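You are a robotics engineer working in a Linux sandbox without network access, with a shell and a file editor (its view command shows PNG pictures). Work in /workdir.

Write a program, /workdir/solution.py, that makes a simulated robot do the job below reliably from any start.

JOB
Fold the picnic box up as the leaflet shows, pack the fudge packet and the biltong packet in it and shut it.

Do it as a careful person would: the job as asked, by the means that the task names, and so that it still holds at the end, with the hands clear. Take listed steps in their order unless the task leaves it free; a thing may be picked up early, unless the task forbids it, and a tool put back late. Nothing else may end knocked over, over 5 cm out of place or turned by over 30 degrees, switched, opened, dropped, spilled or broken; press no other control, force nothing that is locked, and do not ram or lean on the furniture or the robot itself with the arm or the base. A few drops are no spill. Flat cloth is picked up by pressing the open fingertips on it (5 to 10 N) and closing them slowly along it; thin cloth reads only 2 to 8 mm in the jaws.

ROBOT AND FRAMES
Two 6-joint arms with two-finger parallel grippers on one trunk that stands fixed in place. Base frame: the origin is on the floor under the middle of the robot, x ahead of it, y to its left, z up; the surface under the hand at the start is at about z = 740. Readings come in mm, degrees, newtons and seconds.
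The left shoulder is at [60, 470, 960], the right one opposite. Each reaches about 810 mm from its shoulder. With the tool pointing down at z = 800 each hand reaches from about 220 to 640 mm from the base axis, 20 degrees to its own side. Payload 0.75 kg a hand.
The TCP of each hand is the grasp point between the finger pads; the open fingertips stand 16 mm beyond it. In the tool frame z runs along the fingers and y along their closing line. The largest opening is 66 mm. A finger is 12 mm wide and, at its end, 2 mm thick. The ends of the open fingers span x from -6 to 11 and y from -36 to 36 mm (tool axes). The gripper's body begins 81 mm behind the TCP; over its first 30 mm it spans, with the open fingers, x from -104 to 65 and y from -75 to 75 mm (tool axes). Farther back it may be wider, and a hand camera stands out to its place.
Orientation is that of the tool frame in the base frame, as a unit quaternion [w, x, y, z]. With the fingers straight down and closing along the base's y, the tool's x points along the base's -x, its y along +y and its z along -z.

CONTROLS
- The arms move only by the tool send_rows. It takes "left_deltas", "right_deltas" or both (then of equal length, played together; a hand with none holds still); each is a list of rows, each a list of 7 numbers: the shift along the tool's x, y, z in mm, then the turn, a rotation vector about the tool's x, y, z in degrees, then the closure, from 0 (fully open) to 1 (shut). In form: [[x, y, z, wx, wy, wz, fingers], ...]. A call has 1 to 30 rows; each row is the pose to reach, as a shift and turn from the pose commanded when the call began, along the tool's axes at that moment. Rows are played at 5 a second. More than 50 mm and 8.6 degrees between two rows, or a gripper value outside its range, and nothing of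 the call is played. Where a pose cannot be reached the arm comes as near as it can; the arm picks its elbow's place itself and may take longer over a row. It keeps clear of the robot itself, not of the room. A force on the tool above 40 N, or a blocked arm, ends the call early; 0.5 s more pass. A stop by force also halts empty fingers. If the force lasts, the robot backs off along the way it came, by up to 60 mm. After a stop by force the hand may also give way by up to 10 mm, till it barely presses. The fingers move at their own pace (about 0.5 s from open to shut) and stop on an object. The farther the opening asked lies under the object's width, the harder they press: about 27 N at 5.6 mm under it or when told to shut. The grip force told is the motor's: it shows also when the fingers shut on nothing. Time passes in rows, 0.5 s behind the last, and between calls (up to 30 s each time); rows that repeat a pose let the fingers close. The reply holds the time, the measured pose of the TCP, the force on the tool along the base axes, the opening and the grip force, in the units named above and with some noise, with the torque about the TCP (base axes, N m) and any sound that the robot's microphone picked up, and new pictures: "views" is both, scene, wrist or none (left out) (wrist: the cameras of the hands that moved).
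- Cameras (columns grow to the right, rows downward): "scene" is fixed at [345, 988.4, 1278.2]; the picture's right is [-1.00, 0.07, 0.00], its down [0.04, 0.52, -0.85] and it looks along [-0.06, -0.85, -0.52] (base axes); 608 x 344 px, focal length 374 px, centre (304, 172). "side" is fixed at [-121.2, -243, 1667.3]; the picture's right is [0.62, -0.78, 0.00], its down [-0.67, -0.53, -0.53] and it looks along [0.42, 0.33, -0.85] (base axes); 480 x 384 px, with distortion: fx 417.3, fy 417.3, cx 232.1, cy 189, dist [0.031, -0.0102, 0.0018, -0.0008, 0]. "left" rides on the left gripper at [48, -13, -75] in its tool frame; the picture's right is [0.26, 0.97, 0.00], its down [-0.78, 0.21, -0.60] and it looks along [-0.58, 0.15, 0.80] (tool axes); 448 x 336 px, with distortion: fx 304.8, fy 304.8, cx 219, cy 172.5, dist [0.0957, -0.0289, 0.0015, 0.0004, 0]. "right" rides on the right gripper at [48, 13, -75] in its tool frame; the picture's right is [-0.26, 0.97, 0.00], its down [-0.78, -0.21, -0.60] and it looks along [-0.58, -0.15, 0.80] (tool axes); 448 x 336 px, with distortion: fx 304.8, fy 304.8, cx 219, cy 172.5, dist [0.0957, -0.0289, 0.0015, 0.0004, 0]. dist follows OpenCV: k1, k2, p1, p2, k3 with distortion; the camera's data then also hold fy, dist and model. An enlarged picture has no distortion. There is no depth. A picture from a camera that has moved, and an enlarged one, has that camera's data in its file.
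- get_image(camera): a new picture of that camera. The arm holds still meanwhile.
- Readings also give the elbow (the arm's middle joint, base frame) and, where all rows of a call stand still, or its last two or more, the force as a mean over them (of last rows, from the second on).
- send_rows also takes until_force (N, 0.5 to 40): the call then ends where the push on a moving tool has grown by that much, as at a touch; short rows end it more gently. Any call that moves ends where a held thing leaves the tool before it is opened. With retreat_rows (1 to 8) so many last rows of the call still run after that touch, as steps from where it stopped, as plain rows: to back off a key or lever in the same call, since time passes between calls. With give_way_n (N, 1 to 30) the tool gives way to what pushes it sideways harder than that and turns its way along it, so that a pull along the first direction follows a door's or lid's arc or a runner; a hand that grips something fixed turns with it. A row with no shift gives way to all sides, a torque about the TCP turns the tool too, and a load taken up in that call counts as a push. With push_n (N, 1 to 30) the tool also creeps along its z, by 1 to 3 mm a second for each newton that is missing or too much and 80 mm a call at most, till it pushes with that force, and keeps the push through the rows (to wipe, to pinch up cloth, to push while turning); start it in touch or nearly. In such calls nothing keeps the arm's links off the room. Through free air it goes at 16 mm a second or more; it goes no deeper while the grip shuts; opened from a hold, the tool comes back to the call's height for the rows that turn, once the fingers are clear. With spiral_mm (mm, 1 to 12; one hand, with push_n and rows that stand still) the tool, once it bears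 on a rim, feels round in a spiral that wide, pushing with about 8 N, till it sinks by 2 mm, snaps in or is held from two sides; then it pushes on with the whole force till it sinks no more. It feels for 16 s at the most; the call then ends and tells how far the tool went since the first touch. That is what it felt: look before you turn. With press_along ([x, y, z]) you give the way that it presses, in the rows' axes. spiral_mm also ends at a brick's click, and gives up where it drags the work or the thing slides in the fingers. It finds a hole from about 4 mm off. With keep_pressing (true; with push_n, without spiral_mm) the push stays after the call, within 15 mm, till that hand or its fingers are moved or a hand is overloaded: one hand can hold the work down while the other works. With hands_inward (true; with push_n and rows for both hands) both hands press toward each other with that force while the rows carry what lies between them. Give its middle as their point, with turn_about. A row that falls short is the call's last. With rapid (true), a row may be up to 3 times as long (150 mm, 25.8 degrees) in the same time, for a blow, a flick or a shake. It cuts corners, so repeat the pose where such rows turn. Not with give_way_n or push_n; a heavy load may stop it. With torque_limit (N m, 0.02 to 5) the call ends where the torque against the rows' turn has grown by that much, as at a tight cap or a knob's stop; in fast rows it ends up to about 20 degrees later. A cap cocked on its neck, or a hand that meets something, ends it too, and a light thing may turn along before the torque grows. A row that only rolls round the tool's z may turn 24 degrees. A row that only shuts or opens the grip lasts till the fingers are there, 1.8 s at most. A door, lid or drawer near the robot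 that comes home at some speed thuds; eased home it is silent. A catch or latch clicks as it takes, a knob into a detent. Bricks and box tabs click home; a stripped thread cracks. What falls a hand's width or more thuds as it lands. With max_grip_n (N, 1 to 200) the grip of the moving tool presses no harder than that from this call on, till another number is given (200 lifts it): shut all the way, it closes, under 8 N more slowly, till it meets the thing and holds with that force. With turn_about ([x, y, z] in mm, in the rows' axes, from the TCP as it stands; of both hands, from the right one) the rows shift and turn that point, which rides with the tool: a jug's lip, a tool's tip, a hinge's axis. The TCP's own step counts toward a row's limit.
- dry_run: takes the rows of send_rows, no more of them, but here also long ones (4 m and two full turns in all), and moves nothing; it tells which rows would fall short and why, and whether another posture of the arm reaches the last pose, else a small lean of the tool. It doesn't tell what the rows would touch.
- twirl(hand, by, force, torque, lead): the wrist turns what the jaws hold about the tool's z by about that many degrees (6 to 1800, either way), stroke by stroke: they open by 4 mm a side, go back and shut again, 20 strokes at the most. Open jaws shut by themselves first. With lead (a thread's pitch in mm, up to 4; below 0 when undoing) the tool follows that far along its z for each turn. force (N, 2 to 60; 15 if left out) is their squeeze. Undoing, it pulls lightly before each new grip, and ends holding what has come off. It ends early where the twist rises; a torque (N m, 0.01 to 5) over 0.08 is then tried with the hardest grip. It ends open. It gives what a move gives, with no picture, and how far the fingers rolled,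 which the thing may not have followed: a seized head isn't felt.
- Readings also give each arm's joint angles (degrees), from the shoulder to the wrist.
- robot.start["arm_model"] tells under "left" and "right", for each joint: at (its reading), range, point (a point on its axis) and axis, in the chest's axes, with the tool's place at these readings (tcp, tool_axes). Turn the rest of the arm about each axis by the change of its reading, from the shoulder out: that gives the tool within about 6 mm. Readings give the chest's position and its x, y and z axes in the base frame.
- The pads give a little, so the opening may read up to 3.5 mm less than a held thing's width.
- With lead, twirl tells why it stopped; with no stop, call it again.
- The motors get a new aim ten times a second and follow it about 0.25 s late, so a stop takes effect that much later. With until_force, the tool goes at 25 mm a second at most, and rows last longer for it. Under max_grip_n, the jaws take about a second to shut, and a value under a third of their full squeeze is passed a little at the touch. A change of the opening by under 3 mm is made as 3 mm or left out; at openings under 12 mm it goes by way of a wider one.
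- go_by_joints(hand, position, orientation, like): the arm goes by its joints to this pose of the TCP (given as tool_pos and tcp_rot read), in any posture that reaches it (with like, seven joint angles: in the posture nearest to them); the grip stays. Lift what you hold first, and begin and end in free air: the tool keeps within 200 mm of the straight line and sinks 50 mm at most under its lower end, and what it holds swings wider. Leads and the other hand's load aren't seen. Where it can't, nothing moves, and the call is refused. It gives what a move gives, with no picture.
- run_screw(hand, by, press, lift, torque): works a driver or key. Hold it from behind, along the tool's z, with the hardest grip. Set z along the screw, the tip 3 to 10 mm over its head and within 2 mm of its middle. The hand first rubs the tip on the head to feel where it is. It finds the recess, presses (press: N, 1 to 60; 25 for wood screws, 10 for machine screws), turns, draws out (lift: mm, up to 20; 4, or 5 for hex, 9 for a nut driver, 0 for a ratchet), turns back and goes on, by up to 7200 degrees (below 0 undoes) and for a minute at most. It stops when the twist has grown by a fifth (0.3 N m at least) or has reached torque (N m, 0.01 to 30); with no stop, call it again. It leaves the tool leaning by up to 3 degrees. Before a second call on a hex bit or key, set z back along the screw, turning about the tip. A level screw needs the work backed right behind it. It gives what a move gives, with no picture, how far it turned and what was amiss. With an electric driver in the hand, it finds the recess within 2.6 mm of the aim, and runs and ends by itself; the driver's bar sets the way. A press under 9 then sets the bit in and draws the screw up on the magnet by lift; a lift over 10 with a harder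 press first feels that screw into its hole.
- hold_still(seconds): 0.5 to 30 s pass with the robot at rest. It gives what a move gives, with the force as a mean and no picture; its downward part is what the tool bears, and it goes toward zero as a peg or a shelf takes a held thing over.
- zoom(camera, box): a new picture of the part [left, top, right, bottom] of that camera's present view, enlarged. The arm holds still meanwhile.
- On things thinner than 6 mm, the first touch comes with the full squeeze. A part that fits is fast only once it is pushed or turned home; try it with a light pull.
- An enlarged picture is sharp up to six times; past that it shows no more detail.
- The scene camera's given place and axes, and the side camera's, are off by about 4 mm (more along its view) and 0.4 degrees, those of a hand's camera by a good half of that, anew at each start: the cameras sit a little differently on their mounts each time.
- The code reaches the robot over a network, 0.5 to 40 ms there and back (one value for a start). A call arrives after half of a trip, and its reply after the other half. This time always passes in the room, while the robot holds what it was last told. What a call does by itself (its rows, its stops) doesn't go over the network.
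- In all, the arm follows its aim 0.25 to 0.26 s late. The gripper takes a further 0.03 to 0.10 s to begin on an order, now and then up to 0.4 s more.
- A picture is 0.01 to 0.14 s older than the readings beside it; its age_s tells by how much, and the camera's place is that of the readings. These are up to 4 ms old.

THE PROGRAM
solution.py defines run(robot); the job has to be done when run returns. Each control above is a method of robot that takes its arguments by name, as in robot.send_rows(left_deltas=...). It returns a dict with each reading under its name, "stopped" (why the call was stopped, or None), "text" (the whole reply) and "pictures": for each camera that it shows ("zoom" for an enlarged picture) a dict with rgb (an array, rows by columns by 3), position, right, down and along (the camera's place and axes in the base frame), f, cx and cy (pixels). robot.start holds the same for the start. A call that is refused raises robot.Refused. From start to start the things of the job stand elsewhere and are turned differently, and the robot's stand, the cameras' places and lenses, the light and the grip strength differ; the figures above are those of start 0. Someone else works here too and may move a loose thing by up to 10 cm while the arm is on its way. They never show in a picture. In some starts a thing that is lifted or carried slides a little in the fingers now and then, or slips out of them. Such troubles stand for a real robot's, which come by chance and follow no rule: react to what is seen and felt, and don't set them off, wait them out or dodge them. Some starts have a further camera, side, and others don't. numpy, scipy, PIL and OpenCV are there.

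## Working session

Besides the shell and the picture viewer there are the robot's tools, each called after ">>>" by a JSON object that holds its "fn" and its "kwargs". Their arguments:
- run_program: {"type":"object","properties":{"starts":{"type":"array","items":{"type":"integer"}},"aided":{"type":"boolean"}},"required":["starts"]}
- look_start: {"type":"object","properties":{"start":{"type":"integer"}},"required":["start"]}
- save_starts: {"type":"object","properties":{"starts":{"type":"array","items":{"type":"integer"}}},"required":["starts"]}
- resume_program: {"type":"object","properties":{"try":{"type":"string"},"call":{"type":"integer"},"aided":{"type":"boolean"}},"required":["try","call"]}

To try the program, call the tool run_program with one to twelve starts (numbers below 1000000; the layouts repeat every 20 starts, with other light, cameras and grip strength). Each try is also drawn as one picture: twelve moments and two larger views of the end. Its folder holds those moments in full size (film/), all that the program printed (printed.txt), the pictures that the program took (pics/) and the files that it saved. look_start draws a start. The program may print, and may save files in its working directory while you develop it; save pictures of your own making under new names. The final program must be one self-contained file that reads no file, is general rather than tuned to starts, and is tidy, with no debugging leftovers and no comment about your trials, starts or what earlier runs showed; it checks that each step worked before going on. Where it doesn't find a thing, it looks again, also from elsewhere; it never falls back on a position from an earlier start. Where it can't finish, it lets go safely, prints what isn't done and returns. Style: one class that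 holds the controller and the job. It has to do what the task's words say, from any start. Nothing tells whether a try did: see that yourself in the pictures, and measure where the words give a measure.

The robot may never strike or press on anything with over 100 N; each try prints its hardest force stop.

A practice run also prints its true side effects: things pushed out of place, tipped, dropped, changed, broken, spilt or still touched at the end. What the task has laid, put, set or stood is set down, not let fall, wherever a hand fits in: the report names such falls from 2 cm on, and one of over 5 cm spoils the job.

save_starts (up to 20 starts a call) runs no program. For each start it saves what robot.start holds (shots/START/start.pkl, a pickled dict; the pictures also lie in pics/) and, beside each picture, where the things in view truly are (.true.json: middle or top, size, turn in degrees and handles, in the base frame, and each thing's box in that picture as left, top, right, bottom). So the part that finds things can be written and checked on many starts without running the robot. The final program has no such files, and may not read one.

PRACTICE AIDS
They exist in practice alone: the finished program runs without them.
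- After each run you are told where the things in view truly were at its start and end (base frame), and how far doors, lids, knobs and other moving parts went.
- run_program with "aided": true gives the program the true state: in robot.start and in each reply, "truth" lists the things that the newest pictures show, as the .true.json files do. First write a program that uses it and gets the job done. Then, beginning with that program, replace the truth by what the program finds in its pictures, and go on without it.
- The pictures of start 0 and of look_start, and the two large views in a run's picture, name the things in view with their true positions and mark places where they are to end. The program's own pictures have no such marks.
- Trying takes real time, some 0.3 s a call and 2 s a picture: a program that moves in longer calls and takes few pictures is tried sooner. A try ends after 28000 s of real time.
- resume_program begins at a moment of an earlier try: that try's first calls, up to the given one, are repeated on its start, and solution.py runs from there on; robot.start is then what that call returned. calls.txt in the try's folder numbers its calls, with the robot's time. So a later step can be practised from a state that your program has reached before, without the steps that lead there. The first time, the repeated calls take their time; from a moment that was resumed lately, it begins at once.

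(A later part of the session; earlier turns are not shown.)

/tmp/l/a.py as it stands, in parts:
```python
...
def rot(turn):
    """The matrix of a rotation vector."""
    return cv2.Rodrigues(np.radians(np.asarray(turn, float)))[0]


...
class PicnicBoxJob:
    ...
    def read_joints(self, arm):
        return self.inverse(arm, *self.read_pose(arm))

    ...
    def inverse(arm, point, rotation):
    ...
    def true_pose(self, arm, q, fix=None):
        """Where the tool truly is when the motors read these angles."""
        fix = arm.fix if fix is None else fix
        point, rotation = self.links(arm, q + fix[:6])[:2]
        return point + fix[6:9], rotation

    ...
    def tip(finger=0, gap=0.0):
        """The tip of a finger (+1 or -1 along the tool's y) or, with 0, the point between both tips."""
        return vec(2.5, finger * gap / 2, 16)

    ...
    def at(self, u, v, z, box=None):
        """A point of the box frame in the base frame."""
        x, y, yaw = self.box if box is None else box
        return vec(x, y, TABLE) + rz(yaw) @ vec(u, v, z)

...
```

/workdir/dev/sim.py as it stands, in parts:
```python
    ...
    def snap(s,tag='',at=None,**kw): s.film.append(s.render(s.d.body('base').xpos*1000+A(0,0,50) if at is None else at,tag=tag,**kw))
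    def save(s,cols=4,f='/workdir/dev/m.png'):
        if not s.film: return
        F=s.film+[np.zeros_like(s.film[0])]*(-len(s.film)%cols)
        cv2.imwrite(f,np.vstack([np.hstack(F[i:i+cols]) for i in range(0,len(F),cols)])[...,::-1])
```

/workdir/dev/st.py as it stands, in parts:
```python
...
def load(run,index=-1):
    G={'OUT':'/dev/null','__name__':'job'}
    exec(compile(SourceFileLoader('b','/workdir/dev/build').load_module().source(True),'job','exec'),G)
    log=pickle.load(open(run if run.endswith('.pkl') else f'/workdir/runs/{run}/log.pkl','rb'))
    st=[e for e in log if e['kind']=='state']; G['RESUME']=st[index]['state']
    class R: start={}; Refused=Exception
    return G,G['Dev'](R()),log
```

```bash
cd /workdir; for s in 1 2 7 12 13 15 19; do echo "== $s"; grep -v "missing\| fit \|moved\|released" runs/055_start$s/out.txt | grep -B2 -A1 "STOP" | cut -c1-250 | sed 's/(the readings are from after the stop); the commanded pose is now the measured one//' | head -12; done
```

```text
== 1
[299] t=578 station [312.2 117.3 -2.4] 4.7 [308.0 117.0 0.0] 15.7 | fs:92 ns:87 fbe:-43 nbe:-43 ffe:93 nfe:-42 [0.5 -1.1 0.2]
[309] look ok [310.6 116.5 -1.6] err [-0.1 0.4 -0.1] nbe:-3 ffe:5 | true fs:92 ns:87 fbe:-43 nbe:-43 ffe:93 nfe:-42
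[324] STOP stopped in row 5 (right hand): the force on the tool passed its limit at 40 N 
[325] t=620 TROUBLE stopped in row 5 (right hand): the force on the tool passed its limit at 40 N  | fs:90 ns:87 fbe:172 nbe:-43 ffe:92 nfe:-42 [0.1 -2.4 0.4]
== 2
[311] t=535 station [370.0 62.9 1.1] 4.8 [425.0 42.0 -4.0] 14.3 | fs:90 ns:87 fbe:93 nbe:-43 ffe:101 nfe:101 [0.4 -0.6 0.0]
[323] look ok [420.5 45.4 -2.6] err [0.2 1.2 0.1] fbe:5 ffe:-3 | true fs:90 ns:87 fbe:93 nbe:-43 ffe:101 nfe:101
[334] STOP stopped in row 4 (left hand): the force on the tool passed its limit at 46 N 
[335] t=569 TROUBLE stopped in row 4 (left hand): the force on the tool passed its limit at 46 N  | fs:90 ns:83 fbe:93 nbe:-42 ffe:101 nfe:101 [-0.2 -2.2 -0.1]
--
[472] t=798 roll R + [-4.4 -49.5 54.5] - [-4.1 -100.5 25.9] err [-3.5 -2.2 -0.5] F [-3.6 -5.3 4.9] gap 58.5 gf 0.9 | fs:90 ns:88 fbe:93 nbe:92 ffe:101 nfe:101 fw:91 wt:81 iw:13 [1.1 0.8 -0.3]
[473] t=799 roll R + [-3.2 -54.2 29.6] - [-3.2 -94.9 16.9] err [-2.6 -0.2 -0.7] F [-2.0 -2.0 3.6] gap 42.6 gf 0.5 | fs:91 ns:91 fbe:93 nbe:92 ffe:94 nfe:94 fw:90 wt:97 iw:34 [1.1 0.8 -0.3]
[474] STOP stopped in row 4 (right hand): the held thing left the tool; the commanded pose is now the measured one
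[475] t=801 roll R + [-2.6 -65.8 17.7] - [-2.5 -91.8 17.2] err [-1.9 2.1 0.7] F [-2.7 -6.1 -2.6] gap 26.0 gf 4.5 | fs:91 ns:91 fbe:93 nbe:92 ffe:92 nfe:92 fw:90 wt:98 iw:58 [1.1 0.8 -0.3]
== 7
[262] t=466 station [360.6 77.4 1.1] 3.7 [393.0 42.0 -1.0] 9.7 | fs:92 ns:90 fbe:101 nbe:-43 ffe:101 nfe:94 [0.4 -0.4 -0.3]
[271] look ok [390.8 45.0 -0.9] err [-0.4 0.9 -0.2] fbe:-3 ffe:-3 nfe:5 | true fs:92 ns:90 fbe:101 nbe:-43 ffe:101 nfe:93
[284] STOP stopped in row 5 (right hand): the force on the tool passed its limit at 40 N 
[285] t=510 TROUBLE stopped in row 5 (right hand): the force on the tool passed its limit at 40 N  | fs:92 ns:88 fbe:101 nbe:172 ffe:101 nfe:93 [-1.6 0.1 -0.4]
[295] look ok [387.6 41.3 -1.0] err [0.4 0.2 0.2] fbe:-3 ffe:-3 nfe:5 | true fs:92 ns:88 fbe:101 nbe:98 ffe:101 nfe:93
[310] STOP stopped in row 5 (right hand): the force on the tool passed its limit at 40 N 
[311] t=547 TROUBLE stopped in row 5 (right hand): the force on the tool passed its limit at 40 N  | fs:92 ns:89 fbe:101 nbe:172 ffe:101 nfe:93 [-1.4 -1.2 -0.6]
--
[386] t=676 roll R + [-3.5 -57.8 78.4] - [-3.0 -102.7 41.2] err [-3.7 -1.1 -1.9] F [-3.9 -4.8 3.6] gap 58.3 gf 0.0 | fs:92 ns:86 fbe:101 nbe:102 ffe:101 nfe:101 fw:91 wt:46 iw:13 [-0.0 -1.2 -0.4]
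[387] t=677 roll R + [-2.1 -47.2 53.7] - [-2.2 -97.9 24.8] err [-2.9 -1.7 -1.7] F [-2.8 -5.2 5.7] gap 58.4 gf 0.7 | fs:92 ns:86 fbe:101 nbe:102 ffe:101 nfe:95 fw:90 wt:68 iw:32 [-0.0 -1.2 -0.4]
[388] STOP stopped in row 3 (right hand): the held thing left the tool; the commanded pose is now the measured one
[389] t=680 roll R + [-3.8 -50.2 28.1] - [-3.5 -92.1 15.2] err [-4.1 1.1 -2.2] F [-1.9 -0.9 1.1] gap 43.9 gf 0.8 | fs:91 ns:90 fbe:101 nbe:102 ffe:94 nfe:92 fw:90 wt:93 iw:38 [-0.0 -1.2 -0.4]
== 12
[210] t=383 station [361.6 84.2 1.2] 3.9 [430.0 42.0 -1.0] 12.8 | fs:90 ns:88 fbe:101 nbe:-43 ffe:101 nfe:101 [0.5 0.1 -0.0]
[224] look ok [426.0 44.0 -1.3] err [-1.0 -1.2 0.0] fbe:-3 ffe:-3 | true fs:90 ns:88 fbe:101 nbe:-43 ffe:101 nfe:101
[235] STOP stopped in row 5 (right hand): the force on the tool passed its limit at 40 N 
[236] t=427 TROUBLE stopped in row 5 (right hand): the force on the tool passed its limit at 40 N  | fs:90 ns:88 fbe:101 nbe:172 ffe:101 nfe:101 [-2.0 -0.8 -0.6]
== 13
[146] t=259 engaged R + [-68.6 -68.8 3.9] - [-134.3 -63.6 1.0] err [4.4 -4.9 -1.1] F [-9.9 -7.5 2.0] gap 66.0 gf 0.4
[147] t=261 stroke 12 60 5 R + [-41.5 -70.8 36.7] - [-107.2 -64.8 33.7] err [7.0 -5.9 -4.1] F [-6.2 -4.4 -0.8] gap 66.0 gf 0.6 | fs:78 ns:66 [-0.5 -0.3 0.4]
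[148] STOP stopped in row 11 (right hand): the force on the tool passed its limit at 40 N 
[149] t=264 TROUBLE stopped in row 11 (right hand): the force on the tool passed its limit at 40 N  | fs:78 ns:147 nbe:-33 nfe:-33 [-0.5 -0.3 0.4]
--
[374] t=676 roll R + [-1.3 -47.9 54.2] - [-1.5 -98.3 25.6] err [-2.6 -2.1 -1.0] F [-3.1 -4.6 5.7] gap 58.0 gf 0.2 | fs:89 ns:89 fbe:101 nbe:101 ffe:101 nfe:101 fw:91 wt:82 iw:12 [-0.4 -1.0 -0.5]
[375] t=677 roll R + [-0.6 -52.0 30.5] - [-0.8 -92.5 17.7] err [-2.0 0.3 0.1] F [-1.9 -3.6 5.5] gap 42.5 gf 1.6 | fs:91 ns:91 fbe:101 nbe:101 ffe:94 nfe:94 fw:91 wt:98 iw:29 [-0.4 -1.0 -0.5]
[376] STOP stopped in row 4 (right hand): the held thing left the tool; the commanded pose is now the measured one
[377] t=680 roll R + [-0.9 -65.6 16.8] - [-0.8 -92.0 16.3] err [-1.9 0.2 -0.1] F [-1.9 -6.6 -3.2] gap 26.4 gf 4.1 | fs:91 ns:91 fbe:101 nbe:101 ffe:92 nfe:92 fw:90 wt:98 iw:57 [-0.4 -1.0 -0.5]
== 15
[269] look ok [366.3 74.4 -0.3] err [-0.5 0.4 -0.1] fbe:-3 | true fs:90 ns:88 fbe:101 nbe:-43 ffe:98 nfe:101
[269] t=475 real=1560 STEP fold the near back ear | fs:90 ns:88 fbe:101 nbe:-43 ffe:98 nfe:101 [0.5 -0.4 0.1]
[282] STOP stopped in row 5 (right hand): the force on the tool passed its limit at 40 N 
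[283] t=503 TROUBLE stopped in row 5 (right hand): the force on the tool passed its limit at 40 N  | fs:90 ns:90 fbe:101 nbe:172 ffe:98 nfe:101 [-1.5 -1.4 -0.6]
--
[371] t=667 roll R + [-4.6 -56.3 79.6] - [-4.5 -101.2 42.0] err [-3.7 1.1 -1.0] F [-4.4 -5.4 4.1] gap 58.6 gf 0.5 | fs:90 ns:88 fbe:101 nbe:101 ffe:100 nfe:101 fw:91 wt:42 iw:13 [0.9 -0.6 -0.0]
[372] t=668 roll R + [-4.1 -46.7 53.3] - [-4.5 -97.8 24.6] err [-3.6 -0.9 -1.8] F [-2.9 -5.5 4.8] gap 58.6 gf 0.1 | fs:90 ns:88 fbe:101 nbe:101 ffe:100 nfe:101 fw:91 wt:82 iw:12 [0.9 -0.6 -0.0]
[373] STOP stopped in row 3 (right hand): the held thing left the tool; the commanded pose is now the measured one
[374] t=671 roll R + [-3.4 -50.9 29.4] - [-3.4 -91.9 16.7] err [-2.6 1.6 -0.8] F [-0.3 -1.7 0.8] gap 42.9 gf 0.3 | fs:91 ns:91 fbe:101 nbe:101 ffe:94 nfe:94 fw:91 wt:97 iw:31 [0.9 -0.6 -0.0]
[375] STOP stopped in row 4 (right hand): the held thing left the tool; the commanded pose is now the measured one
[376] t=674 roll R + [-1.9 -64.3 23.6] - [-2.1 -92.1 22.8] err [0.2 3.3 6.4] F [-2.7 -8.1 -0.6] gap 27.8 gf 3.8 | fs:91 ns:91 fbe:101 nbe:101 ffe:92 nfe:92 fw:90 wt:97 iw:52 [1.9 1.4 0.3]
== 19
[160] t=288 engaged R + [-72.0 -67.8 3.0] - [-137.9 -62.6 0.1] err [2.7 -3.4 -1.2] F [-8.4 -3.6 2.0] gap 66.1 gf 1.0
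[161] t=290 stroke 11.1 60 5 R + [-48.8 -67.1 36.9] - [-114.7 -61.9 33.9] err [1.3 -2.7 -3.8] F [-10.2 -5.7 2.6] gap 66.1 gf 0.3 | fs:80 ns:58 [1.6 -0.4 0.0]
[162] STOP stopped in row 11 (right hand): the force on the tool passed its limit at 40 N 
[163] t=293 TROUBLE stopped in row 11 (right hand): the force on the tool passed its limit at 40 N  | fs:80 ns:149 nbe:-39 nfe:-39 [1.6 -0.4 0.0]
--
[384] t=683 roll R + [-4.2 -58.4 77.9] - [-4.0 -102.2 41.4] err [-3.6 -0.8 -2.1] F [-4.2 -5.2 4.4] gap 57.0 gf 0.2 | fs:92 ns:89 fbe:93 nbe:102 ffe:100 nfe:99 fw:91 wt:44 iw:13 [0.9 -0.9 -0.3]
[385] t=684 roll R + [-2.9 -47.6 52.1] - [-2.7 -99.9 22.8] err [-2.3 -2.7 -3.3] F [-2.2 -4.8 5.0] gap 60.0 gf 0.1 | fs:92 ns:89 fbe:93 nbe:102 ffe:100 nfe:94 fw:90 wt:68 iw:31 [0.9 -0.9 -0.3]
[386] STOP stopped in row 3 (right hand): the held thing left the tool; the commanded pose is now the measured one
[387] t=687 roll R + [-3.2 -52.6 26.3] - [-2.5 -94.5 13.8] err [-2.1 -1.0 -3.7] F [-1.7 -1.5 0.9] gap 43.7 gf 0.6 | fs:91 ns:90 fbe:93 nbe:102 ffe:94 nfe:92 fw:90 wt:93 iw:41 [0.9 -0.9 -0.3]
[388] STOP stopped in row 4 (right hand): the held thing left the tool; the commanded pose is now the measured one
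[389] t=689 roll R + [-2.0 -66.4 19.9] - [-1.8 -92.6 19.4] err [-1.0 0.7 3.0] F [-2.0 -6.5 -0.4] gap 26.2 gf 3.9 | fs:91 ns:90 fbe:93 nbe:102 ffe:90 nfe:90 fw:89 wt:97 iw:57 [0.9 0.1 -0.0]
--
```

```bash
cd /workdir; cat > dev/calls.py <<'E'
import sys,pickle,numpy as np
sys.path.insert(0,'/workdir/dev'); from st import *
run,a,b=sys.argv[1],int(sys.argv[2]),int(sys.argv[3])
G,J,log=load(run,-1)
box=None
for e in log:
    if e['kind']=='look' and 'true' in e: box=e['true'][0]
    if e['kind']=='call' and a<=e['n']<=b:
        r=e['reply']; J.reading=r; s=''
        for arm in J.arms:
            p,R=J.true_pose(arm,J.read_joints(arm)); t=(p+R@J.tip()-J.at(0,0,0,box))@G['rz'](box[2])
            s+=f" {arm.name[0].upper()} {t} F{np.array(r[arm.name+'_force'])@G['rz'](box[2])} g{r[arm.name+'_finger_gap']:.0f}"
        print(e['n'],e['control'][:4],{k[0]:len(v) for k,v in e['args'].items() if 'deltas' in k},s,'STOP' if r.get('stopped') else '')
E
python3 dev/calls.py 055_start12 224 237; python3 dev/calls.py 055_start2 323 336; python3 dev/calls.py 055_start13 146 149; python3 dev/calls.py 055_start13 166 176
```

```text
224 send {'l': 14, 'r': 14}  L [ 60.6 127.3 200.6] F[ 3.7 -1.2 -1.2] g66 R [  54.1 -214.   201.4] F[ 3.3  1.7 -1.4] g66 
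225 send {'r': 14}  L [-11.4 167.6 200.6] F[ 2.8 -1.1 -1.1] g66 R [ -2.  -21.8  88.4] F[-2.2 -4.3  0.3] g0 
226 send {'r': 4}  L [-11.6 167.6 200.6] F[ 3.3 -1.1 -0.9] g66 R [ -3.1 -22.3  13. ] F[-2.9 -2.6  1.8] g0 
227 send {'r': 1}  L [-11.5 167.7 200.6] F[ 2.6 -0.8 -0.2] g66 R [ -1.6 -20.2  13.8] F[-1.  -2.9  1.4] g0 
228 send {'r': 7}  L [-11.6 167.8 200.7] F[ 2.7 -0.9 -1.1] g66 R [ -1.6 -20.5   1.5] F[ 2.8  3.4 18.4] g0 
229 send {'l': 7}  L [-100.2  118.7   90.4] F[ 0.5 -0.3  1.5] g60 R [ -1.7 -20.5   1.5] F[ 2.9  3.3 19.1] g0 
230 send {'l': 2}  L [-100.3  118.5   63. ] F[0.1 0.2 1.5] g60 R [ -1.7 -20.5   1.5] F[ 2.2  2.5 18.5] g0 
231 send {'l': 1}  L [-101.4  119.4   63.1] F[ 2.8 -1.5 -2.4] g60 R [ -1.7 -20.6   1.5] F[ 2.6  1.8 20.4] g0 
232 send {'l': 4}  L [-103.3  119.4   15.5] F[ 0.4 -1.5  2. ] g60 R [ -1.7 -20.6   1.5] F[ 2.5  2.1 20.1] g0 
233 send {'l': 18}  L [-48.1  85.5  20.9] F[ 4.6 -1.1 -2.7] g13 R [ -1.7 -20.6   1.4] F[ 2.6  2.4 18.7] g0 
234 send {'l': 12}  L [-86.9  57.   21.2] F[-2.8  3.1  1.2] g66 R [ -1.7 -20.7   1.4] F[ 2.   2.6 18.9] g0 
235 send {'l': 9}  L [-86.4  55.5  21.8] F[-0.2  0.3  1. ] g7 R [ -2.9 -17.3   5.3] F[1.4 0.7 0.4] g0 STOP
237 send {'l': 1}  L [-86.   56.   27.8] F[ 1.5 -0.2 -6. ] g7 R [ -2.5 -17.2   5.5] F[0.3 0.3 5.2] g0 
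323 send {'l': 15, 'r': 15}  L [ 53.1 150.  201. ] F[ 3.7 -1.3 -1.5] g66 R [  49.1 -191.3  203.5] F[ 4.3  2.8 -1. ] g66 
324 send {'r': 14}  L [ -7.9 169.1 201.1] F[ 3.3 -1.5 -0.9] g66 R [  1.4 -19.9  87.8] F[-3.  -5.   0.7] g0 
325 send {'r': 4}  L [ -8.  169.2 201.2] F[ 1.8 -0.3 -0.7] g66 R [  1.6 -20.8  11.2] F[-2.7 -3.5  2.4] g0 
326 send {'r': 1}  L [ -8.1 169.2 201.2] F[ 2.2 -0.9 -2.3] g66 R [ -0.1 -20.3  11.3] F[-0.3 -0.1 -1.8] g0 
327 send {'r': 1}  L [ -8.1 169.2 201.2] F[ 3.1 -0.5 -1.9] g66 R [  1.1 -18.6  13.5] F[-0.7 -1.8 -2.2] g0 
328 send {'r': 7}  L [ -8.3 169.4 201.1] F[ 2.3 -0.6 -0.9] g66 R [  0.9 -17.8   4.3] F[ 2.7  3.6 16.8] g0 
329 send {'l': 7}  L [-99.6 121.   91. ] F[0.7 0.1 1.5] g60 R [  0.9 -18.    4.3] F[ 3.   1.8 17.4] g0 
330 send {'l': 2}  L [-99.2 121.1  62.9] F[ 0.9 -0.4  1.7] g60 R [  0.8 -18.    4.2] F[ 3.   2.5 17.7] g0 
331 send {'l': 1}  L [-101.1  120.2   63.9] F[ 3.1 -1.5 -1. ] g60 R [  0.8 -18.    4.2] F[ 2.9  2.7 17.1] g0 
332 send {'l': 1}  L [-103.2  122.8   60.1] F[-3.5  2.7  0.2] g60 R [  0.8 -18.    4.2] F[ 2.7  2.4 17.2] g0 
333 send {'l': 1}  L [-98.6 121.6  64.8] F[-0.1 -0.8 -2.1] g60 R [  0.8 -18.    4.2] F[ 2.6  1.7 17.8] g0 
334 send {'l': 4}  L [-98.6 121.8  39.6] F[-1.4  1.4  5.5] g60 R [  0.7 -17.7   4.1] F[1.1 0.3 4.4] g0 STOP
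336 send {'l': 1}  L [-94.3 120.1  52. ] F[-0.5 -0.  -2.4] g60 R [  0.8 -17.5   4.3] F[-0.2  0.3  2.3] g0 
146 send {'r': 5}  L [24.8 -5.3  1.9] F[ 6.3 -0.4 18.9] g0 R [-101.7  -67.3    2.4] F[-9.9 -7.6  2. ] g66 
147 send {'r': 9}  L [24.8 -5.3  1.9] F[ 5.2  0.2 21.3] g0 R [-74.6 -68.6  35.2] F[-6.1 -4.5 -0.8] g66 
148 send {'r': 11}  L [24.9 -5.1  2.7] F[-1.1  1.   4.5] g0 R [-45.4 -64.7  24.2] F[-3.8 -2.6  6. ] g19 STOP
166 send {'r': 3}  L [25.3 -5.2  2.2] F[ 5.2  0.3 19.6] g0 R [-92.1 -61.7  35.4] F[0.6 0.2 0.8] g42 
167 send {'r': 1}  L [25.3 -5.2  2.2] F[ 4.5  0.1 19.2] g0 R [-92.5 -62.5  35.3] F[ 3.5  5.1 -2. ] g42 
168 send {'r': 1}  L [25.3 -5.2  2.2] F[ 4.8  1.3 19.8] g0 R [-91.1 -61.2  38.8] F[ 4.2  5.5 -2. ] g42 
169 send {'r': 11}  L [25.4 -5.   2. ] F[ 6.7 -2.2 17.8] g0 R [-30.4 -67.4  19.6] F[-12.3  -7.6  19.2] g19 
170 send {'r': 1}  L [25.4 -5.   2. ] F[ 6.1 -0.9 17.9] g0 R [-30.1 -67.4  19.1] F[-7.1 -1.2 22.1] g20 
171 send {'r': 1}  L [25.5 -5.1  2. ] F[ 5.7 -0.4 18.1] g0 R [-30.  -67.5  18.8] F[-11.2  -4.1  26.8] g20 
172 send {'r': 1}  L [25.5 -5.1  2. ] F[ 7.  -1.4 17.9] g0 R [-29.7 -67.5  18.6] F[-16.7  -8.5  29.2] g20 
173 send {'r': 1}  L [25.6 -5.1  1.9] F[ 6.5 -1.7 17. ] g0 R [-29.5 -67.6  18.5] F[-11.2  -3.1  33.4] g20 
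174 hold {}  L [25.7 -5.   1.9] F[ 6.1  0.4 19. ] g0 R [-29.1 -67.4  18.4] F[-10.4  -2.3  33.1] g20 
176 send {'r': 10}  L [25.1 -5.1  2.3] F[ 6.  -0.1 20.5] g0 R [-72.9 -61.6  44.3] F[ 6.4  6.3 -1.9] g45 
```

```bash
cd /workdir; cat > dev/shots.py <<'E'
import sys,pickle,numpy as np,cv2
# shots.py RUN:N[,N] ... -> dev/m.png
ims=[]
for a in sys.argv[1:]:
    run,ns=a.split(':'); log=pickle.load(open(f'/workdir/runs/{run}/log.pkl','rb'))
    for n in ns.split(','):
        kind='view' if n[0]=='v' else 'shot'; n=int(n.lstrip('v'))
        es=[e for e in log if e['kind']==kind]; d=min(abs(e['n']-n) for e in es)
        for e in [e for e in es if abs(e['n']-n)==d][:2]:
            im=cv2.imdecode(e['jpg'],1) if kind=='shot' else cv2.imdecode(e['png'],1)[...,::-1]
            im=cv2.resize(im,(520,380)); cv2.putText(im,f"{run} {e['n']} {e.get('tag',e.get('arm'))}",(5,18),0,.55,(0,255,255),2); ims.append(im)
c=min(3,len(ims)); ims+=[ims[0]*0]*(-len(ims)%c)
cv2.imwrite('/workdir/dev/m.png',np.vstack([np.hstack(ims[i:i+c]) for i in range(0,len(ims),c)]))
E
python3 dev/shots.py 055_start13:149,175 055_start19:163 055_start12:236 055_start2:335 055_start1:325
```

```text
(no output)
```

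View /workdir/dev/m.png

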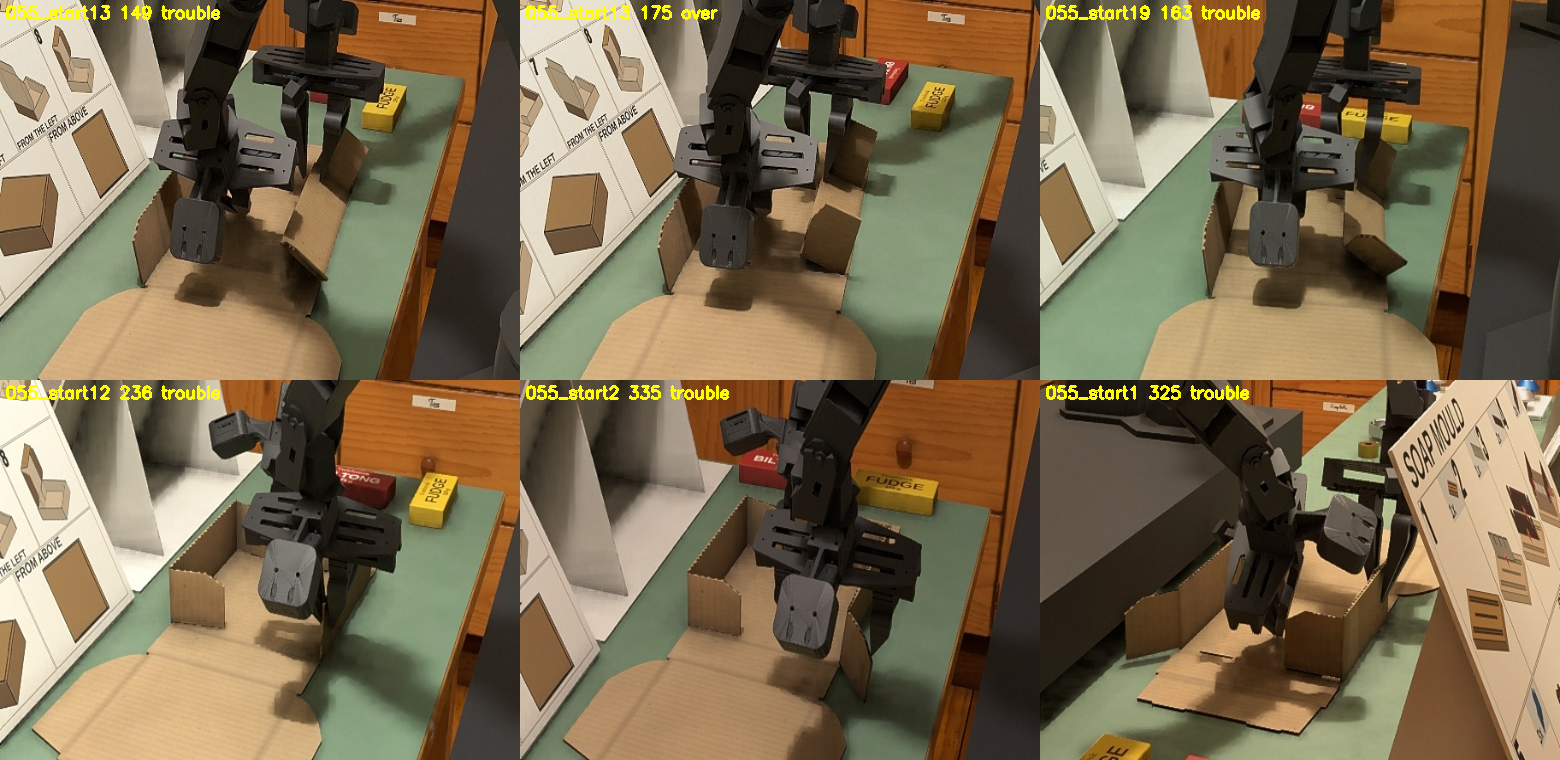

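```bash
cd /workdir; for s in 1 8; do echo "== $s"; awk '/STEP fold the near back ear/{p=1} /STEP roll the front/{p=0} p' runs/055_start$s/out.txt | grep -v "missing\| fit \|moved\|released" | cut -c1-260 | head -16; done
```

```text
== 1
[387] t=733 real=2124 STEP fold the near back ear | fs:90 ns:87 fbe:102 nbe:-43 ffe:92 nfe:93 [0.6 -1.2 0.1]
[387] t=733 station [351.9 65.1 2.4] -11.6 [360.0 66.0 2.0] -2.7 | fs:90 ns:87 fbe:102 nbe:-43 ffe:92 nfe:93 [0.6 -1.2 0.1]
[397] look ok [358.3 64.7 2.2] err [-0.2 0.8 0.0] fbe:-4 nbe:-5 ffe:6 nfe:7 | true fs:90 ns:87 fbe:102 nbe:-43 ffe:92 nfe:93
[397] t=750 station [358.3 64.7 2.2] -4.8 [360.0 64.0 2.0] -2.7 | fs:90 ns:87 fbe:102 nbe:-43 ffe:92 nfe:93 [0.2 -0.8 -0.0]
[410] t=766 TROUBLE left hand out of reach, approached as far as the arm can: row 4 (row 4: the arm would meet the robot's body; short by 6.0 mm and 0.0 degrees) | fs:90 ns:87 fbe:102 nbe:-42 ffe:92 nfe:93 [0.2 -1.8 -0.0]
[419] look ok [357.0 61.6 2.0] err [-0.4 0.6 0.0] fbe:-4 nbe:-5 ffe:6 nfe:7 | true fs:90 ns:87 fbe:102 nbe:-41 ffe:92 nfe:93
[419] t=777 station [357.0 61.6 2.0] -5.2 [360.0 62.0 2.0] -2.6 | fs:90 ns:87 fbe:102 nbe:-41 ffe:92 nfe:93 [0.4 -0.6 -0.0]
[429] look ok [357.8 61.5 2.0] err [-0.6 0.6 0.1] fbe:-4 nbe:-5 ffe:6 nfe:7 | true fs:90 ns:87 fbe:102 nbe:-41 ffe:92 nfe:93
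[429] t=794 station [357.8 61.5 2.0] -4.4 [360.0 62.0 2.0] -2.7 | fs:90 ns:87 fbe:102 nbe:-41 ffe:92 nfe:93 [0.6 -0.6 -0.1]
[438] guard left shelf 5.0 leaflet 189
[440] t=808 TROUBLE left hand out of reach, approached as far as the arm can: row 4 (row 4: the arm would meet the robot's body; short by 7.0 mm and 0.0 degrees) | fs:90 ns:87 fbe:102 nbe:-41 ffe:92 nfe:93 [0.6 -0.6 -0.1]
[449] look ok [357.2 58.2 1.8] err [-0.2 0.3 -0.5] fbe:-4 nbe:-5 ffe:6 nfe:8 | true fs:90 ns:87 fbe:102 nbe:-41 ffe:92 nfe:93
[449] t=820 station [357.2 58.2 1.8] -4.4 [360.0 59.0 2.0] -2.7 | fs:90 ns:87 fbe:102 nbe:-41 ffe:92 nfe:93 [0.2 -0.3 0.5]
[455] guard left shelf 4.5 leaflet 189
[457] t=832 TROUBLE left hand out of reach, approached as far as the arm can: row 4 (row 4: the arm would meet the robot's body; short by 7.0 mm and 0.0 degrees) | fs:90 ns:87 fbe:102 nbe:-41 ffe:92 nfe:93 [0.2 -1.3 0.2]
[466] look ok [356.5 53.9 1.7] err [0.1 1.0 -0.2] fbe:-4 nbe:-8 ffe:6 nfe:8 | true fs:90 ns:87 fbe:102 nbe:-41 ffe:92 nfe:93
== 8
[319] t=552 real=1742 STEP fold the near back ear | fs:90 ns:88 fbe:101 nbe:-43 ffe:92 nfe:99 [-0.6 -0.7 0.2]
[319] t=552 station [359.9 120.1 4.3] -6.3 [365.0 122.0 3.0] 1.8 | fs:90 ns:88 fbe:101 nbe:-43 ffe:92 nfe:99 [-0.6 -0.7 0.2]
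[331] look ok [363.8 121.3 3.4] err [0.4 0.8 0.1] fbe:-3 ffe:6 | true fs:90 ns:88 fbe:101 nbe:-43 ffe:92 nfe:99
[331] t=570 station [363.8 121.3 3.4] -0.4 [365.0 122.0 3.0] 1.8 | fs:90 ns:88 fbe:101 nbe:-43 ffe:92 nfe:99 [-0.4 -0.8 -0.1]
[344] t=586 TROUBLE left hand out of reach, approached as far as the arm can: row 4 (row 4: the arm would meet the robot's body; short by 5.0 mm and 0.0 degrees) | fs:90 ns:88 fbe:101 nbe:-43 ffe:92 nfe:99 [-0.4 -0.8 -0.1]
[353] look ok [362.4 117.1 3.2] err [1.0 0.7 0.2] fbe:-3 nbe:-3 ffe:6 | true fs:90 ns:88 fbe:101 nbe:-43 ffe:92 nfe:99
[353] t=597 station [362.4 117.1 3.2] -2.4 [363.0 117.0 2.0] 1.1 | fs:90 ns:88 fbe:101 nbe:-43 ffe:92 nfe:99 [-1.0 -0.7 -0.2]
[363] look ok [364.9 117.7 2.6] err [0.5 1.2 -0.0] fbe:-3 nbe:-3 ffe:6 | true fs:90 ns:88 fbe:101 nbe:-43 ffe:92 nfe:99
[363] t=614 station [364.9 117.7 2.6] 1.4 [363.0 117.0 2.0] 1.1 | fs:90 ns:88 fbe:101 nbe:-43 ffe:92 nfe:99 [-0.5 -1.2 0.0]
[377] t=639 pinched L + [-86.5 56.8 20.5] - [-79.8 57.0 20.4] err [0.2 1.7 -3.6] F [2.3 -2.2 0.3] gap 6.7 gf 33.0 | fs:90 ns:89 fbe:101 nbe:172 ffe:92 nfe:99 [-1.5 -1.2 0.0]
[380] look ok [364.5 116.6 2.6] err [1.1 0.1 -0.1] fbe:-3 nbe:6 ffe:6 | true fs:90 ns:90 fbe:101 nbe:93 ffe:92 nfe:99
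[380] t=646 real=2031 STEP clear the working area | fs:90 ns:90 fbe:101 nbe:93 ffe:92 nfe:99 [-1.1 -0.1 0.1]
[381] t=650 packet biltong [382.2 -284.8 -66.0] 5764.3 ERR [-0.3 -0.3 -0.2] z 751.0 tilt 0
[382] t=651 packet fudge [237.2 -255.6 -68.1] 5847.5 ERR [-0.2 0.2 -0.3] z 751.0 tilt 0
```

```bash
cd /workdir; python3 dev/calls.py 055_start1 398 411; python3 dev/calls.py 055_start8 336 345; python3 dev/calls.py 055_start8 368 378; sed -n 1,200p dev/sim2.py | head -150
```

```text
398 send {'r': 14}  L [  9.5 173.6 203. ] F[ 2.2 -1.4 -1.6] g66 R [ -1.5 -20.4  88.1] F[-2.5 -3.9  1.5] g0 
399 send {'r': 4}  L [  9.4 173.5 203.2] F[ 2.3 -0.7 -0.2] g66 R [ -2.6 -19.5  11.8] F[-2.8 -1.8  1.1] g0 
400 send {'r': 1}  L [  9.5 173.6 203.2] F[ 1.6 -1.4  0.1] g66 R [  1.4 -19.6  11.8] F[ 3.6  5.1 -2.8] g0 
401 send {'r': 1}  L [  9.4 173.6 203.2] F[ 2.5 -1.1  0.1] g66 R [  0.2 -20.6  14.7] F[-0.2  0.1 -2.2] g0 
402 send {'r': 1}  L [  9.4 173.6 203.2] F[ 2.  -1.1 -0.8] g66 R [  0.8 -17.6  15.8] F[ 1.3 -0.2  0.6] g0 
403 send {'r': 7}  L [  9.5 173.7 203.2] F[ 2.  -0.9  0. ] g66 R [ -0.8 -18.8   2.3] F[ 4.4  3.9 16.4] g0 
404 send {'l': 8}  L [-101.6  120.1   90. ] F[ 0.6 -0.2  0.4] g60 R [ -0.8 -18.9   2.3] F[ 4.1  4.5 16.5] g0 
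405 send {'l': 2}  L [-100.3  119.9   63.2] F[0.9 0.5 2.3] g60 R [ -0.8 -18.9   2.3] F[ 5.4  5.1 17.1] g0 
406 send {'l': 1}  L [-101.2  120.8   64.5] F[ 1.6 -2.1 -1.9] g60 R [ -0.8 -18.9   2.3] F[ 4.1  5.5 17.4] g0 
407 send {'l': 1}  L [-104.6  121.3   60. ] F[-0.9  2.9 -0.2] g60 R [ -0.8 -18.9   2.3] F[ 4.6  5.5 16.4] g0 
408 send {'l': 1}  L [-100.9  121.    64.4] F[-0.5  0.  -3.3] g60 R [ -0.9 -18.9   2.3] F[ 4.7  4.5 16.4] g0 
409 send {'l': 4}  L [-100.2  121.8   21.1] F[-0.4 -0.3  0.8] g60 R [ -0.9 -19.3   2.2] F[ 2.   3.4 15.5] g0 
411 send {'l': 1}  L [-98.5 121.1  34.8] F[ 1.5 -2.1 -2.5] g60 R [ -1.  -19.3   2.2] F[ 2.2  2.3 15.3] g0 
336 send {'r': 1}  L [ 10.5 171.5 203.7] F[ 2.1 -0.4 -0.7] g66 R [  0.4 -18.5  14.9] F[ 1.6  2.6 -0.7] g0 
337 send {'r': 7}  L [ 10.4 171.6 203.7] F[ 2.2 -0.6 -0.6] g66 R [ -0.4 -18.5   3.3] F[ 4.8  5.8 17.4] g0 
338 send {'l': 8}  L [-97.7 122.5  96. ] F[ 2.8 -1.9 -2.1] g60 R [ -0.4 -18.6   3.2] F[ 3.9  6.1 18. ] g0 
339 send {'l': 2}  L [-99.1 123.   64.2] F[1.  0.5 2.5] g60 R [ -0.4 -18.6   3.2] F[ 4.1  6.4 18.2] g0 
340 send {'l': 1}  L [-101.4  121.1   61.6] F[-0.9  2.3  0.3] g60 R [ -0.4 -18.6   3.2] F[ 4.4  6.2 19. ] g0 
341 send {'l': 1}  L [-98.3 119.1  66.7] F[ 1.9  0.5 -0.9] g60 R [ -0.4 -18.6   3.2] F[ 4.3  5.1 19.5] g0 
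342 send {'l': 1}  L [-102.8  121.5   60.9] F[-1.7  1.2  0.3] g60 R [ -0.5 -18.7   3.2] F[ 4.2  5.3 19.4] g0 
343 send {'l': 4}  L [-103.   122.4   15.7] F[-0.8 -1.2  1.4] g60 R [ -0.6 -18.7   3.3] F[ 3.6  5.2 19.5] g0 
345 send {'l': 1}  L [-104.   122.5   23.4] F[ 0.1 -0.5 -2.3] g60 R [ -0.6 -18.7   3.3] F[ 4.5  4.8 18.7] g0 
368 send {'r': 1}  L [  4.9 173.  203. ] F[ 2.8 -0.5 -1.8] g66 R [  0.2 -18.4  15. ] F[-2.5 -4.8  1.6] g0 
369 send {'r': 7}  L [  4.8 173.1 203. ] F[ 2.  -0.9 -0.9] g66 R [ -1.3 -21.    3.3] F[ 1.7  2.3 17. ] g0 
370 send {'l': 8}  L [-99.9 119.7  95.9] F[ 2.7 -2.1 -1.1] g60 R [ -1.4 -21.    3.3] F[ 2.1  1.1 17.4] g0 
371 send {'l': 2}  L [-101.   120.5   65.6] F[-0.3 -0.9  1.4] g60 R [ -1.4 -21.    3.3] F[ 3.7  1.8 18.2] g0 
372 send {'l': 1}  L [-101.7  120.8   62.8] F[ 0.5 -1.4  1.6] g60 R [ -1.5 -21.    3.3] F[ 2.5  2.2 18.2] g0 
373 send {'l': 4}  L [-101.6  121.1   14.5] F[ 0.5 -0.9  0.6] g60 R [ -1.5 -21.    3.3] F[ 2.2  1.5 17.6] g0 
374 send {'l': 18}  L [-43.9  85.5  21.3] F[ 3.2 -0.6 -2.5] g14 R [ -1.5 -21.    3.3] F[ 2.4  2.3 18.5] g0 
375 send {'l': 12}  L [-83.7  58.7  20.3] F[-1.6  3.5  0.1] g66 R [ -1.5 -21.1   3.3] F[ 2.   1.8 18.2] g0 
376 send {'l': 9}  L [-84.2  56.9  20.4] F[ 2.3 -2.2  0.3] g7 R [ -1.7 -21.1   3.2] F[ 2.5  1.9 17.8] g0 
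378 send {'l': 8}  L [-64.6  55.   88.3] F[-0.7  0.6 -2.3] g44 R [ -1.7 -21.1   3.2] F[ 2.4  1.8 18. ] g0 
from sim import *
import sim
SAGQ=A(0,.8,.5,0,-.15,0)
MOUNT={h:(A(48,-13*k,-75),np.linalg.svd(A((.26*k,.97,0),(-.78,.21*k,-.6),(-.58,.15*k,.8)).T)) for h,k in (('left',1),('right',-1))}
MOUNT={h:(p,u@vt) for h,(p,(u,_,vt)) in MOUNT.items()}
K=np.array([[304.8,0,218.5],[0,304.8,172],[0,0,1]]); DIST=A(.0957,-.0289,.0015,.0004,0)
_g=np.stack(np.meshgrid(np.arange(448.),np.arange(336.)),-1).reshape(-1,1,2); RAYS=np.c_[cv2.undistortPoints(_g,K,DIST)[:,0],np.ones(len(_g))]; RAYS/=np.linalg.norm(RAYS,axis=1)[:,None]
FOOT={0:478,1:478,8:478,2:628,17:628}; ENDS=dict(zip(range(20),(-350,-350,-250,-300,-350,-250,-350,-300,-450,-350,-350,-300,-350,-450,-450,-450,-350,-400,-350,-300)))
class Sim2(Sim):
    def __init__(s,start=12,seed=0,errs=1,foot=None,fast=False,**k):
        rng=np.random.default_rng(seed+start*100); err={h:rng.normal(size=9)*A(.7,.7,.7,2,2,2,3,3,3)*errs+A(0,0,0,0,0,0,6,0,2.5) for h in H}
        s.camerr={h:(rng.normal(size=3)*1.8*errs,rv(rng.normal(size=3)*.2*errs)) for h in H}; s.heard=None; s.ready=False; s.events={}
        super().__init__(start,err=err,seed=seed,**k); s.foot=s.lx-96; s.end=ENDS[start%20]; s.ready=True; s.start=s.reply(); s.pics(s.start,H)
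    def qread(s,h): return np.degrees(s.d.qpos[s.qa[h]])-s.err[h][:6]
    def advance(s,T):
        for i in (0,1): s.d.ctrl[7*i:7*i+6]+=np.radians(SAGQ)
        for _ in range(max(1,round(T/.1))):
            super().advance(T/max(1,round(T/.1))); a=np.degrees(s.d.qpos[s.ca])
            if not s.locked and not s.d.eq_active[2] and abs(a[6]+a[7]+a[8]-270)<4 and abs(a[6]-90)<4 and abs(a[7]-90)<14: s.locked=True; s.d.eq_active[2:5]=1; s.heard='click, click'
        for i in (0,1): s.d.ctrl[7*i:7*i+6]-=np.radians(SAGQ)
    def reply(s,stopped=None):
        r=super().reply(stopped)
        if s.calls in s.events: s.events.pop(s.calls)(s)
        for h in H: r[h+'_joint angles']=[0]*7
        if s.heard: r['heard']=s.heard; s.heard=None
        return r
    def picture(s,h):
        m,d=s.m,s.d; b=d.body(h); R=b.xmat.reshape(3,3); eye=b.xpos*1000+R@(MOUNT[h][0]+s.camerr[h][0]); C=R@MOUNT[h][1]@s.camerr[h][1]; V=RAYS@C.T; n=len(V)
        gid=np.zeros(n,np.int32); dist=np.zeros(n); N=np.zeros(n*3); eye0=eye+C[:,2]*0
        g=m.geom(h+' cam').id; m.geom_group[g]=5
        mujoco.mj_multiRay(m,d,eye0/1000,V.ravel(),np.array([1,1,1,1,0,0],np.uint8),1,-1,gid,dist,N,n,10); m.geom_group[g]=0
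        if not hasattr(s,'col'):
            nm=[m.geom(i).name for i in range(m.ngeom)]
            s.col=np.array([(130,160,128) if x=='table' else (225,190,50) if 'fudge' in x else (160,42,45) if 'biltong' in x else (240,236,225) if 'leaflet' in x else (205,162,115) if x in CREASE or x.startswith(('base','tab')) else (38,36,36) for x in nm]+[(175,95,35)],float)
        P=eye+V*dist[:,None]*1000; t=gid==m.geom('table').id; gid[t&((P[:,0]<s.foot-358)|(P[:,1]<s.end))]=-1; gid[t&(P[:,0]>s.foot)&(P[:,1]>s.end)]=m.geom('leaflet1').id
        N=N.reshape(-1,3); img=(s.col[gid]*(.65+.35*np.clip(N@A(.2,.3,.93),-.3,1))[:,None]).reshape(336,448,3)
        img=cv2.GaussianBlur(img,(0,0),.8)+s.rng.normal(size=img.shape)*1.5
        p,R=fk(h,s.qread(h)); C=R@MOUNT[h][1]
        return dict(rgb=img.clip(0,255).astype(np.uint8),position=p+R@MOUNT[h][0],right=C[:,0],down=C[:,1],along=C[:,2],f=304.8,fy=304.8,cx=219.,cy=172.5,dist=DIST)
    def pics(s,r,hands): r['pictures']={h:s.picture(h) for h in hands}; return r
    def get_image(s,camera): return s.pics(s.reply(),[camera])
    def send_rows(s,views=None,**k):
        r=super().send_rows(**k)
        return s.pics(r,[h for h in H if k.get(h+'_deltas')]) if views else r
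    def go_by_joints(s,hand,position,orientation,like):
        s.cmd[hand]=(A(*position),sim._G['q2R'](orientation)); i=H.index(hand); s.d.ctrl[7*i:7*i+6]=np.radians(ik(hand,*s.cmd[hand])+s.err[hand][:6]); s.advance(.8); return s.reply()
    def shot(s,tag): s.snap(f'{s.calls} {tag}',az=110,el=25,width=520,size=(320,240))
    def shove(s,name,dx,dy,turn=0):
        a=s.m.joint(name).qposadr[0]; s.d.qpos[a:a+2]+=A(dx,dy)/1000; q=np.zeros(4); mujoco.mju_mulQuat(q,np.array(R2q(Rz(turn))),s.d.qpos[a+3:a+7].copy()); s.d.qpos[a+3:a+7]=q
```

```bash
cd /workdir; cat > dev/fr.py <<'E'
import sys,pickle,numpy as np
sys.path.insert(0,'/workdir/dev'); from st import *
np.set_printoptions(precision=2,suppress=True,linewidth=220)
D={}
for s in (0,1,2,3,5,7,8,12,13,15,17,19):
    G,J,log=load(f'055_start{s}',1); rot=G['rot']
    prev=None
    for e in log:
        if e['kind']!='call': continue
        r=e['reply']; J.reading=r
        qm=[J.read_joints(a) for a in J.arms]
        if e['control']=='send_rows' and not r.get('stopped') and not any('out of reach' in k for k in r) and prev is not None:
            for i,a in enumerate(J.arms):
                d=e['args'].get(a.name+'_deltas')
                if d is None: continue
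                p,R=e['cmd'][i]; qs=[J.inverse(a,p,R)]+[J.inverse(a,p+R@x[:3].astype(float),R@rot(x[3:6].astype(float))) for x in d]
                z=r[a.name+'_tool_pos'][2]
                D.setdefault((s,a.name),[]).append(dict(n=e['n'],qs=np.array(qs),q0=prev[i],q=qm[i],z=z,t=r['time']))
        prev=qm
pickle.dump(D,open('/tmp/fr.pkl','wb'))
E
python3 dev/fr.py; cat > dev/fr2.py <<'E'
import pickle,numpy as np
np.set_printoptions(precision=2,suppress=True,linewidth=220)
D=pickle.load(open('/tmp/fr.pkl','rb'))
for key,L in D.items():
    out=[]
    for j in range(6):
        X=[];Y=[]
        for e in L:
            if e['z']<835 or len(e['qs'])<5: continue
            q=e['qs'][:,j]; d=q[-1]-q[-4]
            if abs(d)<1.5 or (np.sign(d)*np.diff(q[-4:])<-0.01).any(): continue
            X.append([1,np.sign(d)]); Y.append(q[-1]-e['q'][j])
        X=np.array(X);Y=np.array(Y); c=np.linalg.lstsq(X,Y,rcond=None)[0]; out.append((c[0],c[1],np.std(Y-X@c)))
    out=np.array(out); print(key,'sag',-out[:,0],'fric',out[:,1],'sd',out[:,2])
E
python3 dev/fr2.py
```

```text
(0, 'left') sag [-0.01  0.65  0.6   0.25 -0.07 -0.07] fric [0.3  0.45 0.51 0.19 0.16 0.37] sd [0.11 0.26 0.21 0.25 0.18 0.31]
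(0, 'right') sag [-0.01  1.04  0.45 -0.25  0.07  0.04] fric [0.25 0.59 0.52 0.31 0.19 0.32] sd [0.15 0.28 0.2  0.22 0.2  0.3 ]
(1, 'left') sag [ 0.05  0.76  0.53  0.13 -0.07  0.12] fric [0.24 0.48 0.41 0.24 0.17 0.3 ] sd [0.15 0.24 0.16 0.24 0.19 0.29]
(1, 'right') sag [ 0.08  0.99  0.57 -0.16  0.01  0.03] fric [0.22 0.56 0.46 0.17 0.14 0.34] sd [0.11 0.29 0.21 0.22 0.23 0.25]
(2, 'left') sag [-0.04  0.84  0.52  0.25 -0.07 -0.03] fric [0.34 0.53 0.56 0.24 0.16 0.3 ] sd [0.19 0.39 0.29 0.28 0.2  0.25]
(2, 'right') sag [ 0.05  0.92  0.56 -0.19 -0.01  0.01] fric [0.23 0.59 0.59 0.23 0.13 0.35] sd [0.17 0.41 0.31 0.26 0.24 0.33]
(3, 'left') sag [-0.07  0.91  0.5   0.2  -0.05 -0.1 ] fric [0.31 0.52 0.38 0.13 0.19 0.33] sd [0.12 0.26 0.19 0.22 0.19 0.23]
(3, 'right') sag [ 0.03  0.92  0.62 -0.21 -0.04  0.12] fric [0.17 0.56 0.5  0.22 0.17 0.36] sd [0.15 0.29 0.17 0.23 0.17 0.25]
(5, 'left') sag [-0.07  0.83  0.51  0.1  -0.06  0.04] fric [0.32 0.46 0.48 0.24 0.16 0.33] sd [0.24 0.36 0.32 0.31 0.26 0.36]
(5, 'right') sag [ 0.08  0.98  0.56 -0.2  -0.06  0.03] fric [0.22 0.54 0.46 0.29 0.11 0.39] sd [0.21 0.44 0.41 0.3  0.3  0.38]
(7, 'left') sag [ 0.01  0.83  0.57  0.13 -0.07  0.04] fric [0.28 0.53 0.57 0.26 0.17 0.32] sd [0.24 0.29 0.18 0.27 0.16 0.26]
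(7, 'right') sag [ 0.04  1.02  0.53 -0.19 -0.01  0.01] fric [0.26 0.56 0.43 0.24 0.1  0.36] sd [0.16 0.4  0.24 0.24 0.24 0.25]
(8, 'left') sag [-0.04  0.85  0.45  0.13 -0.01 -0.04] fric [0.38 0.5  0.46 0.18 0.2  0.31] sd [0.27 0.34 0.3  0.26 0.23 0.38]
(8, 'right') sag [-0.03  0.99  0.49 -0.2  -0.01 -0.02] fric [0.21 0.54 0.41 0.28 0.12 0.28] sd [0.26 0.46 0.37 0.28 0.24 0.38]
(12, 'left') sag [-0.03  0.91  0.51  0.18 -0.07 -0.05] fric [0.29 0.48 0.49 0.24 0.17 0.27] sd [0.24 0.28 0.21 0.27 0.19 0.33]
(12, 'right') sag [-0.04  1.07  0.49 -0.16  0.04 -0.07] fric [0.22 0.6  0.44 0.25 0.14 0.34] sd [0.17 0.38 0.3  0.25 0.26 0.32]
(13, 'left') sag [-0.04  0.93  0.53  0.23 -0.07 -0.07] fric [0.37 0.56 0.52 0.22 0.17 0.42] sd [0.19 0.26 0.17 0.3  0.16 0.29]
(13, 'right') sag [ 0.    0.96  0.56 -0.2  -0.07  0.  ] fric [0.24 0.59 0.5  0.23 0.12 0.3 ] sd [0.14 0.38 0.22 0.2  0.22 0.22]
(15, 'left') sag [-0.02  0.82  0.55  0.18 -0.05 -0.06] fric [0.26 0.5  0.49 0.21 0.16 0.32] sd [0.24 0.28 0.18 0.27 0.16 0.29]
(15, 'right') sag [ 0.04  1.05  0.47 -0.23 -0.01  0.08] fric [0.24 0.57 0.5  0.28 0.09 0.32] sd [0.17 0.41 0.23 0.25 0.23 0.27]
(17, 'left') sag [-0.01  0.96  0.46  0.12 -0.08  0.04] fric [0.27 0.5  0.46 0.21 0.11 0.3 ] sd [0.29 0.34 0.29 0.27 0.23 0.35]
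(17, 'right') sag [ 0.08  1.02  0.46 -0.23 -0.05  0.09] fric [0.21 0.65 0.41 0.17 0.03 0.24] sd [0.21 0.46 0.47 0.26 0.28 0.37]
(19, 'left') sag [-0.04  0.86  0.5   0.18 -0.03 -0.  ] fric [0.33 0.54 0.62 0.23 0.15 0.41] sd [0.24 0.3  0.25 0.28 0.24 0.34]
(19, 'right') sag [ 0.    1.02  0.55 -0.23  0.    0.01] fric [0.18 0.61 0.52 0.28 0.13 0.28] sd [0.16 0.39 0.32 0.22 0.25 0.29]
```

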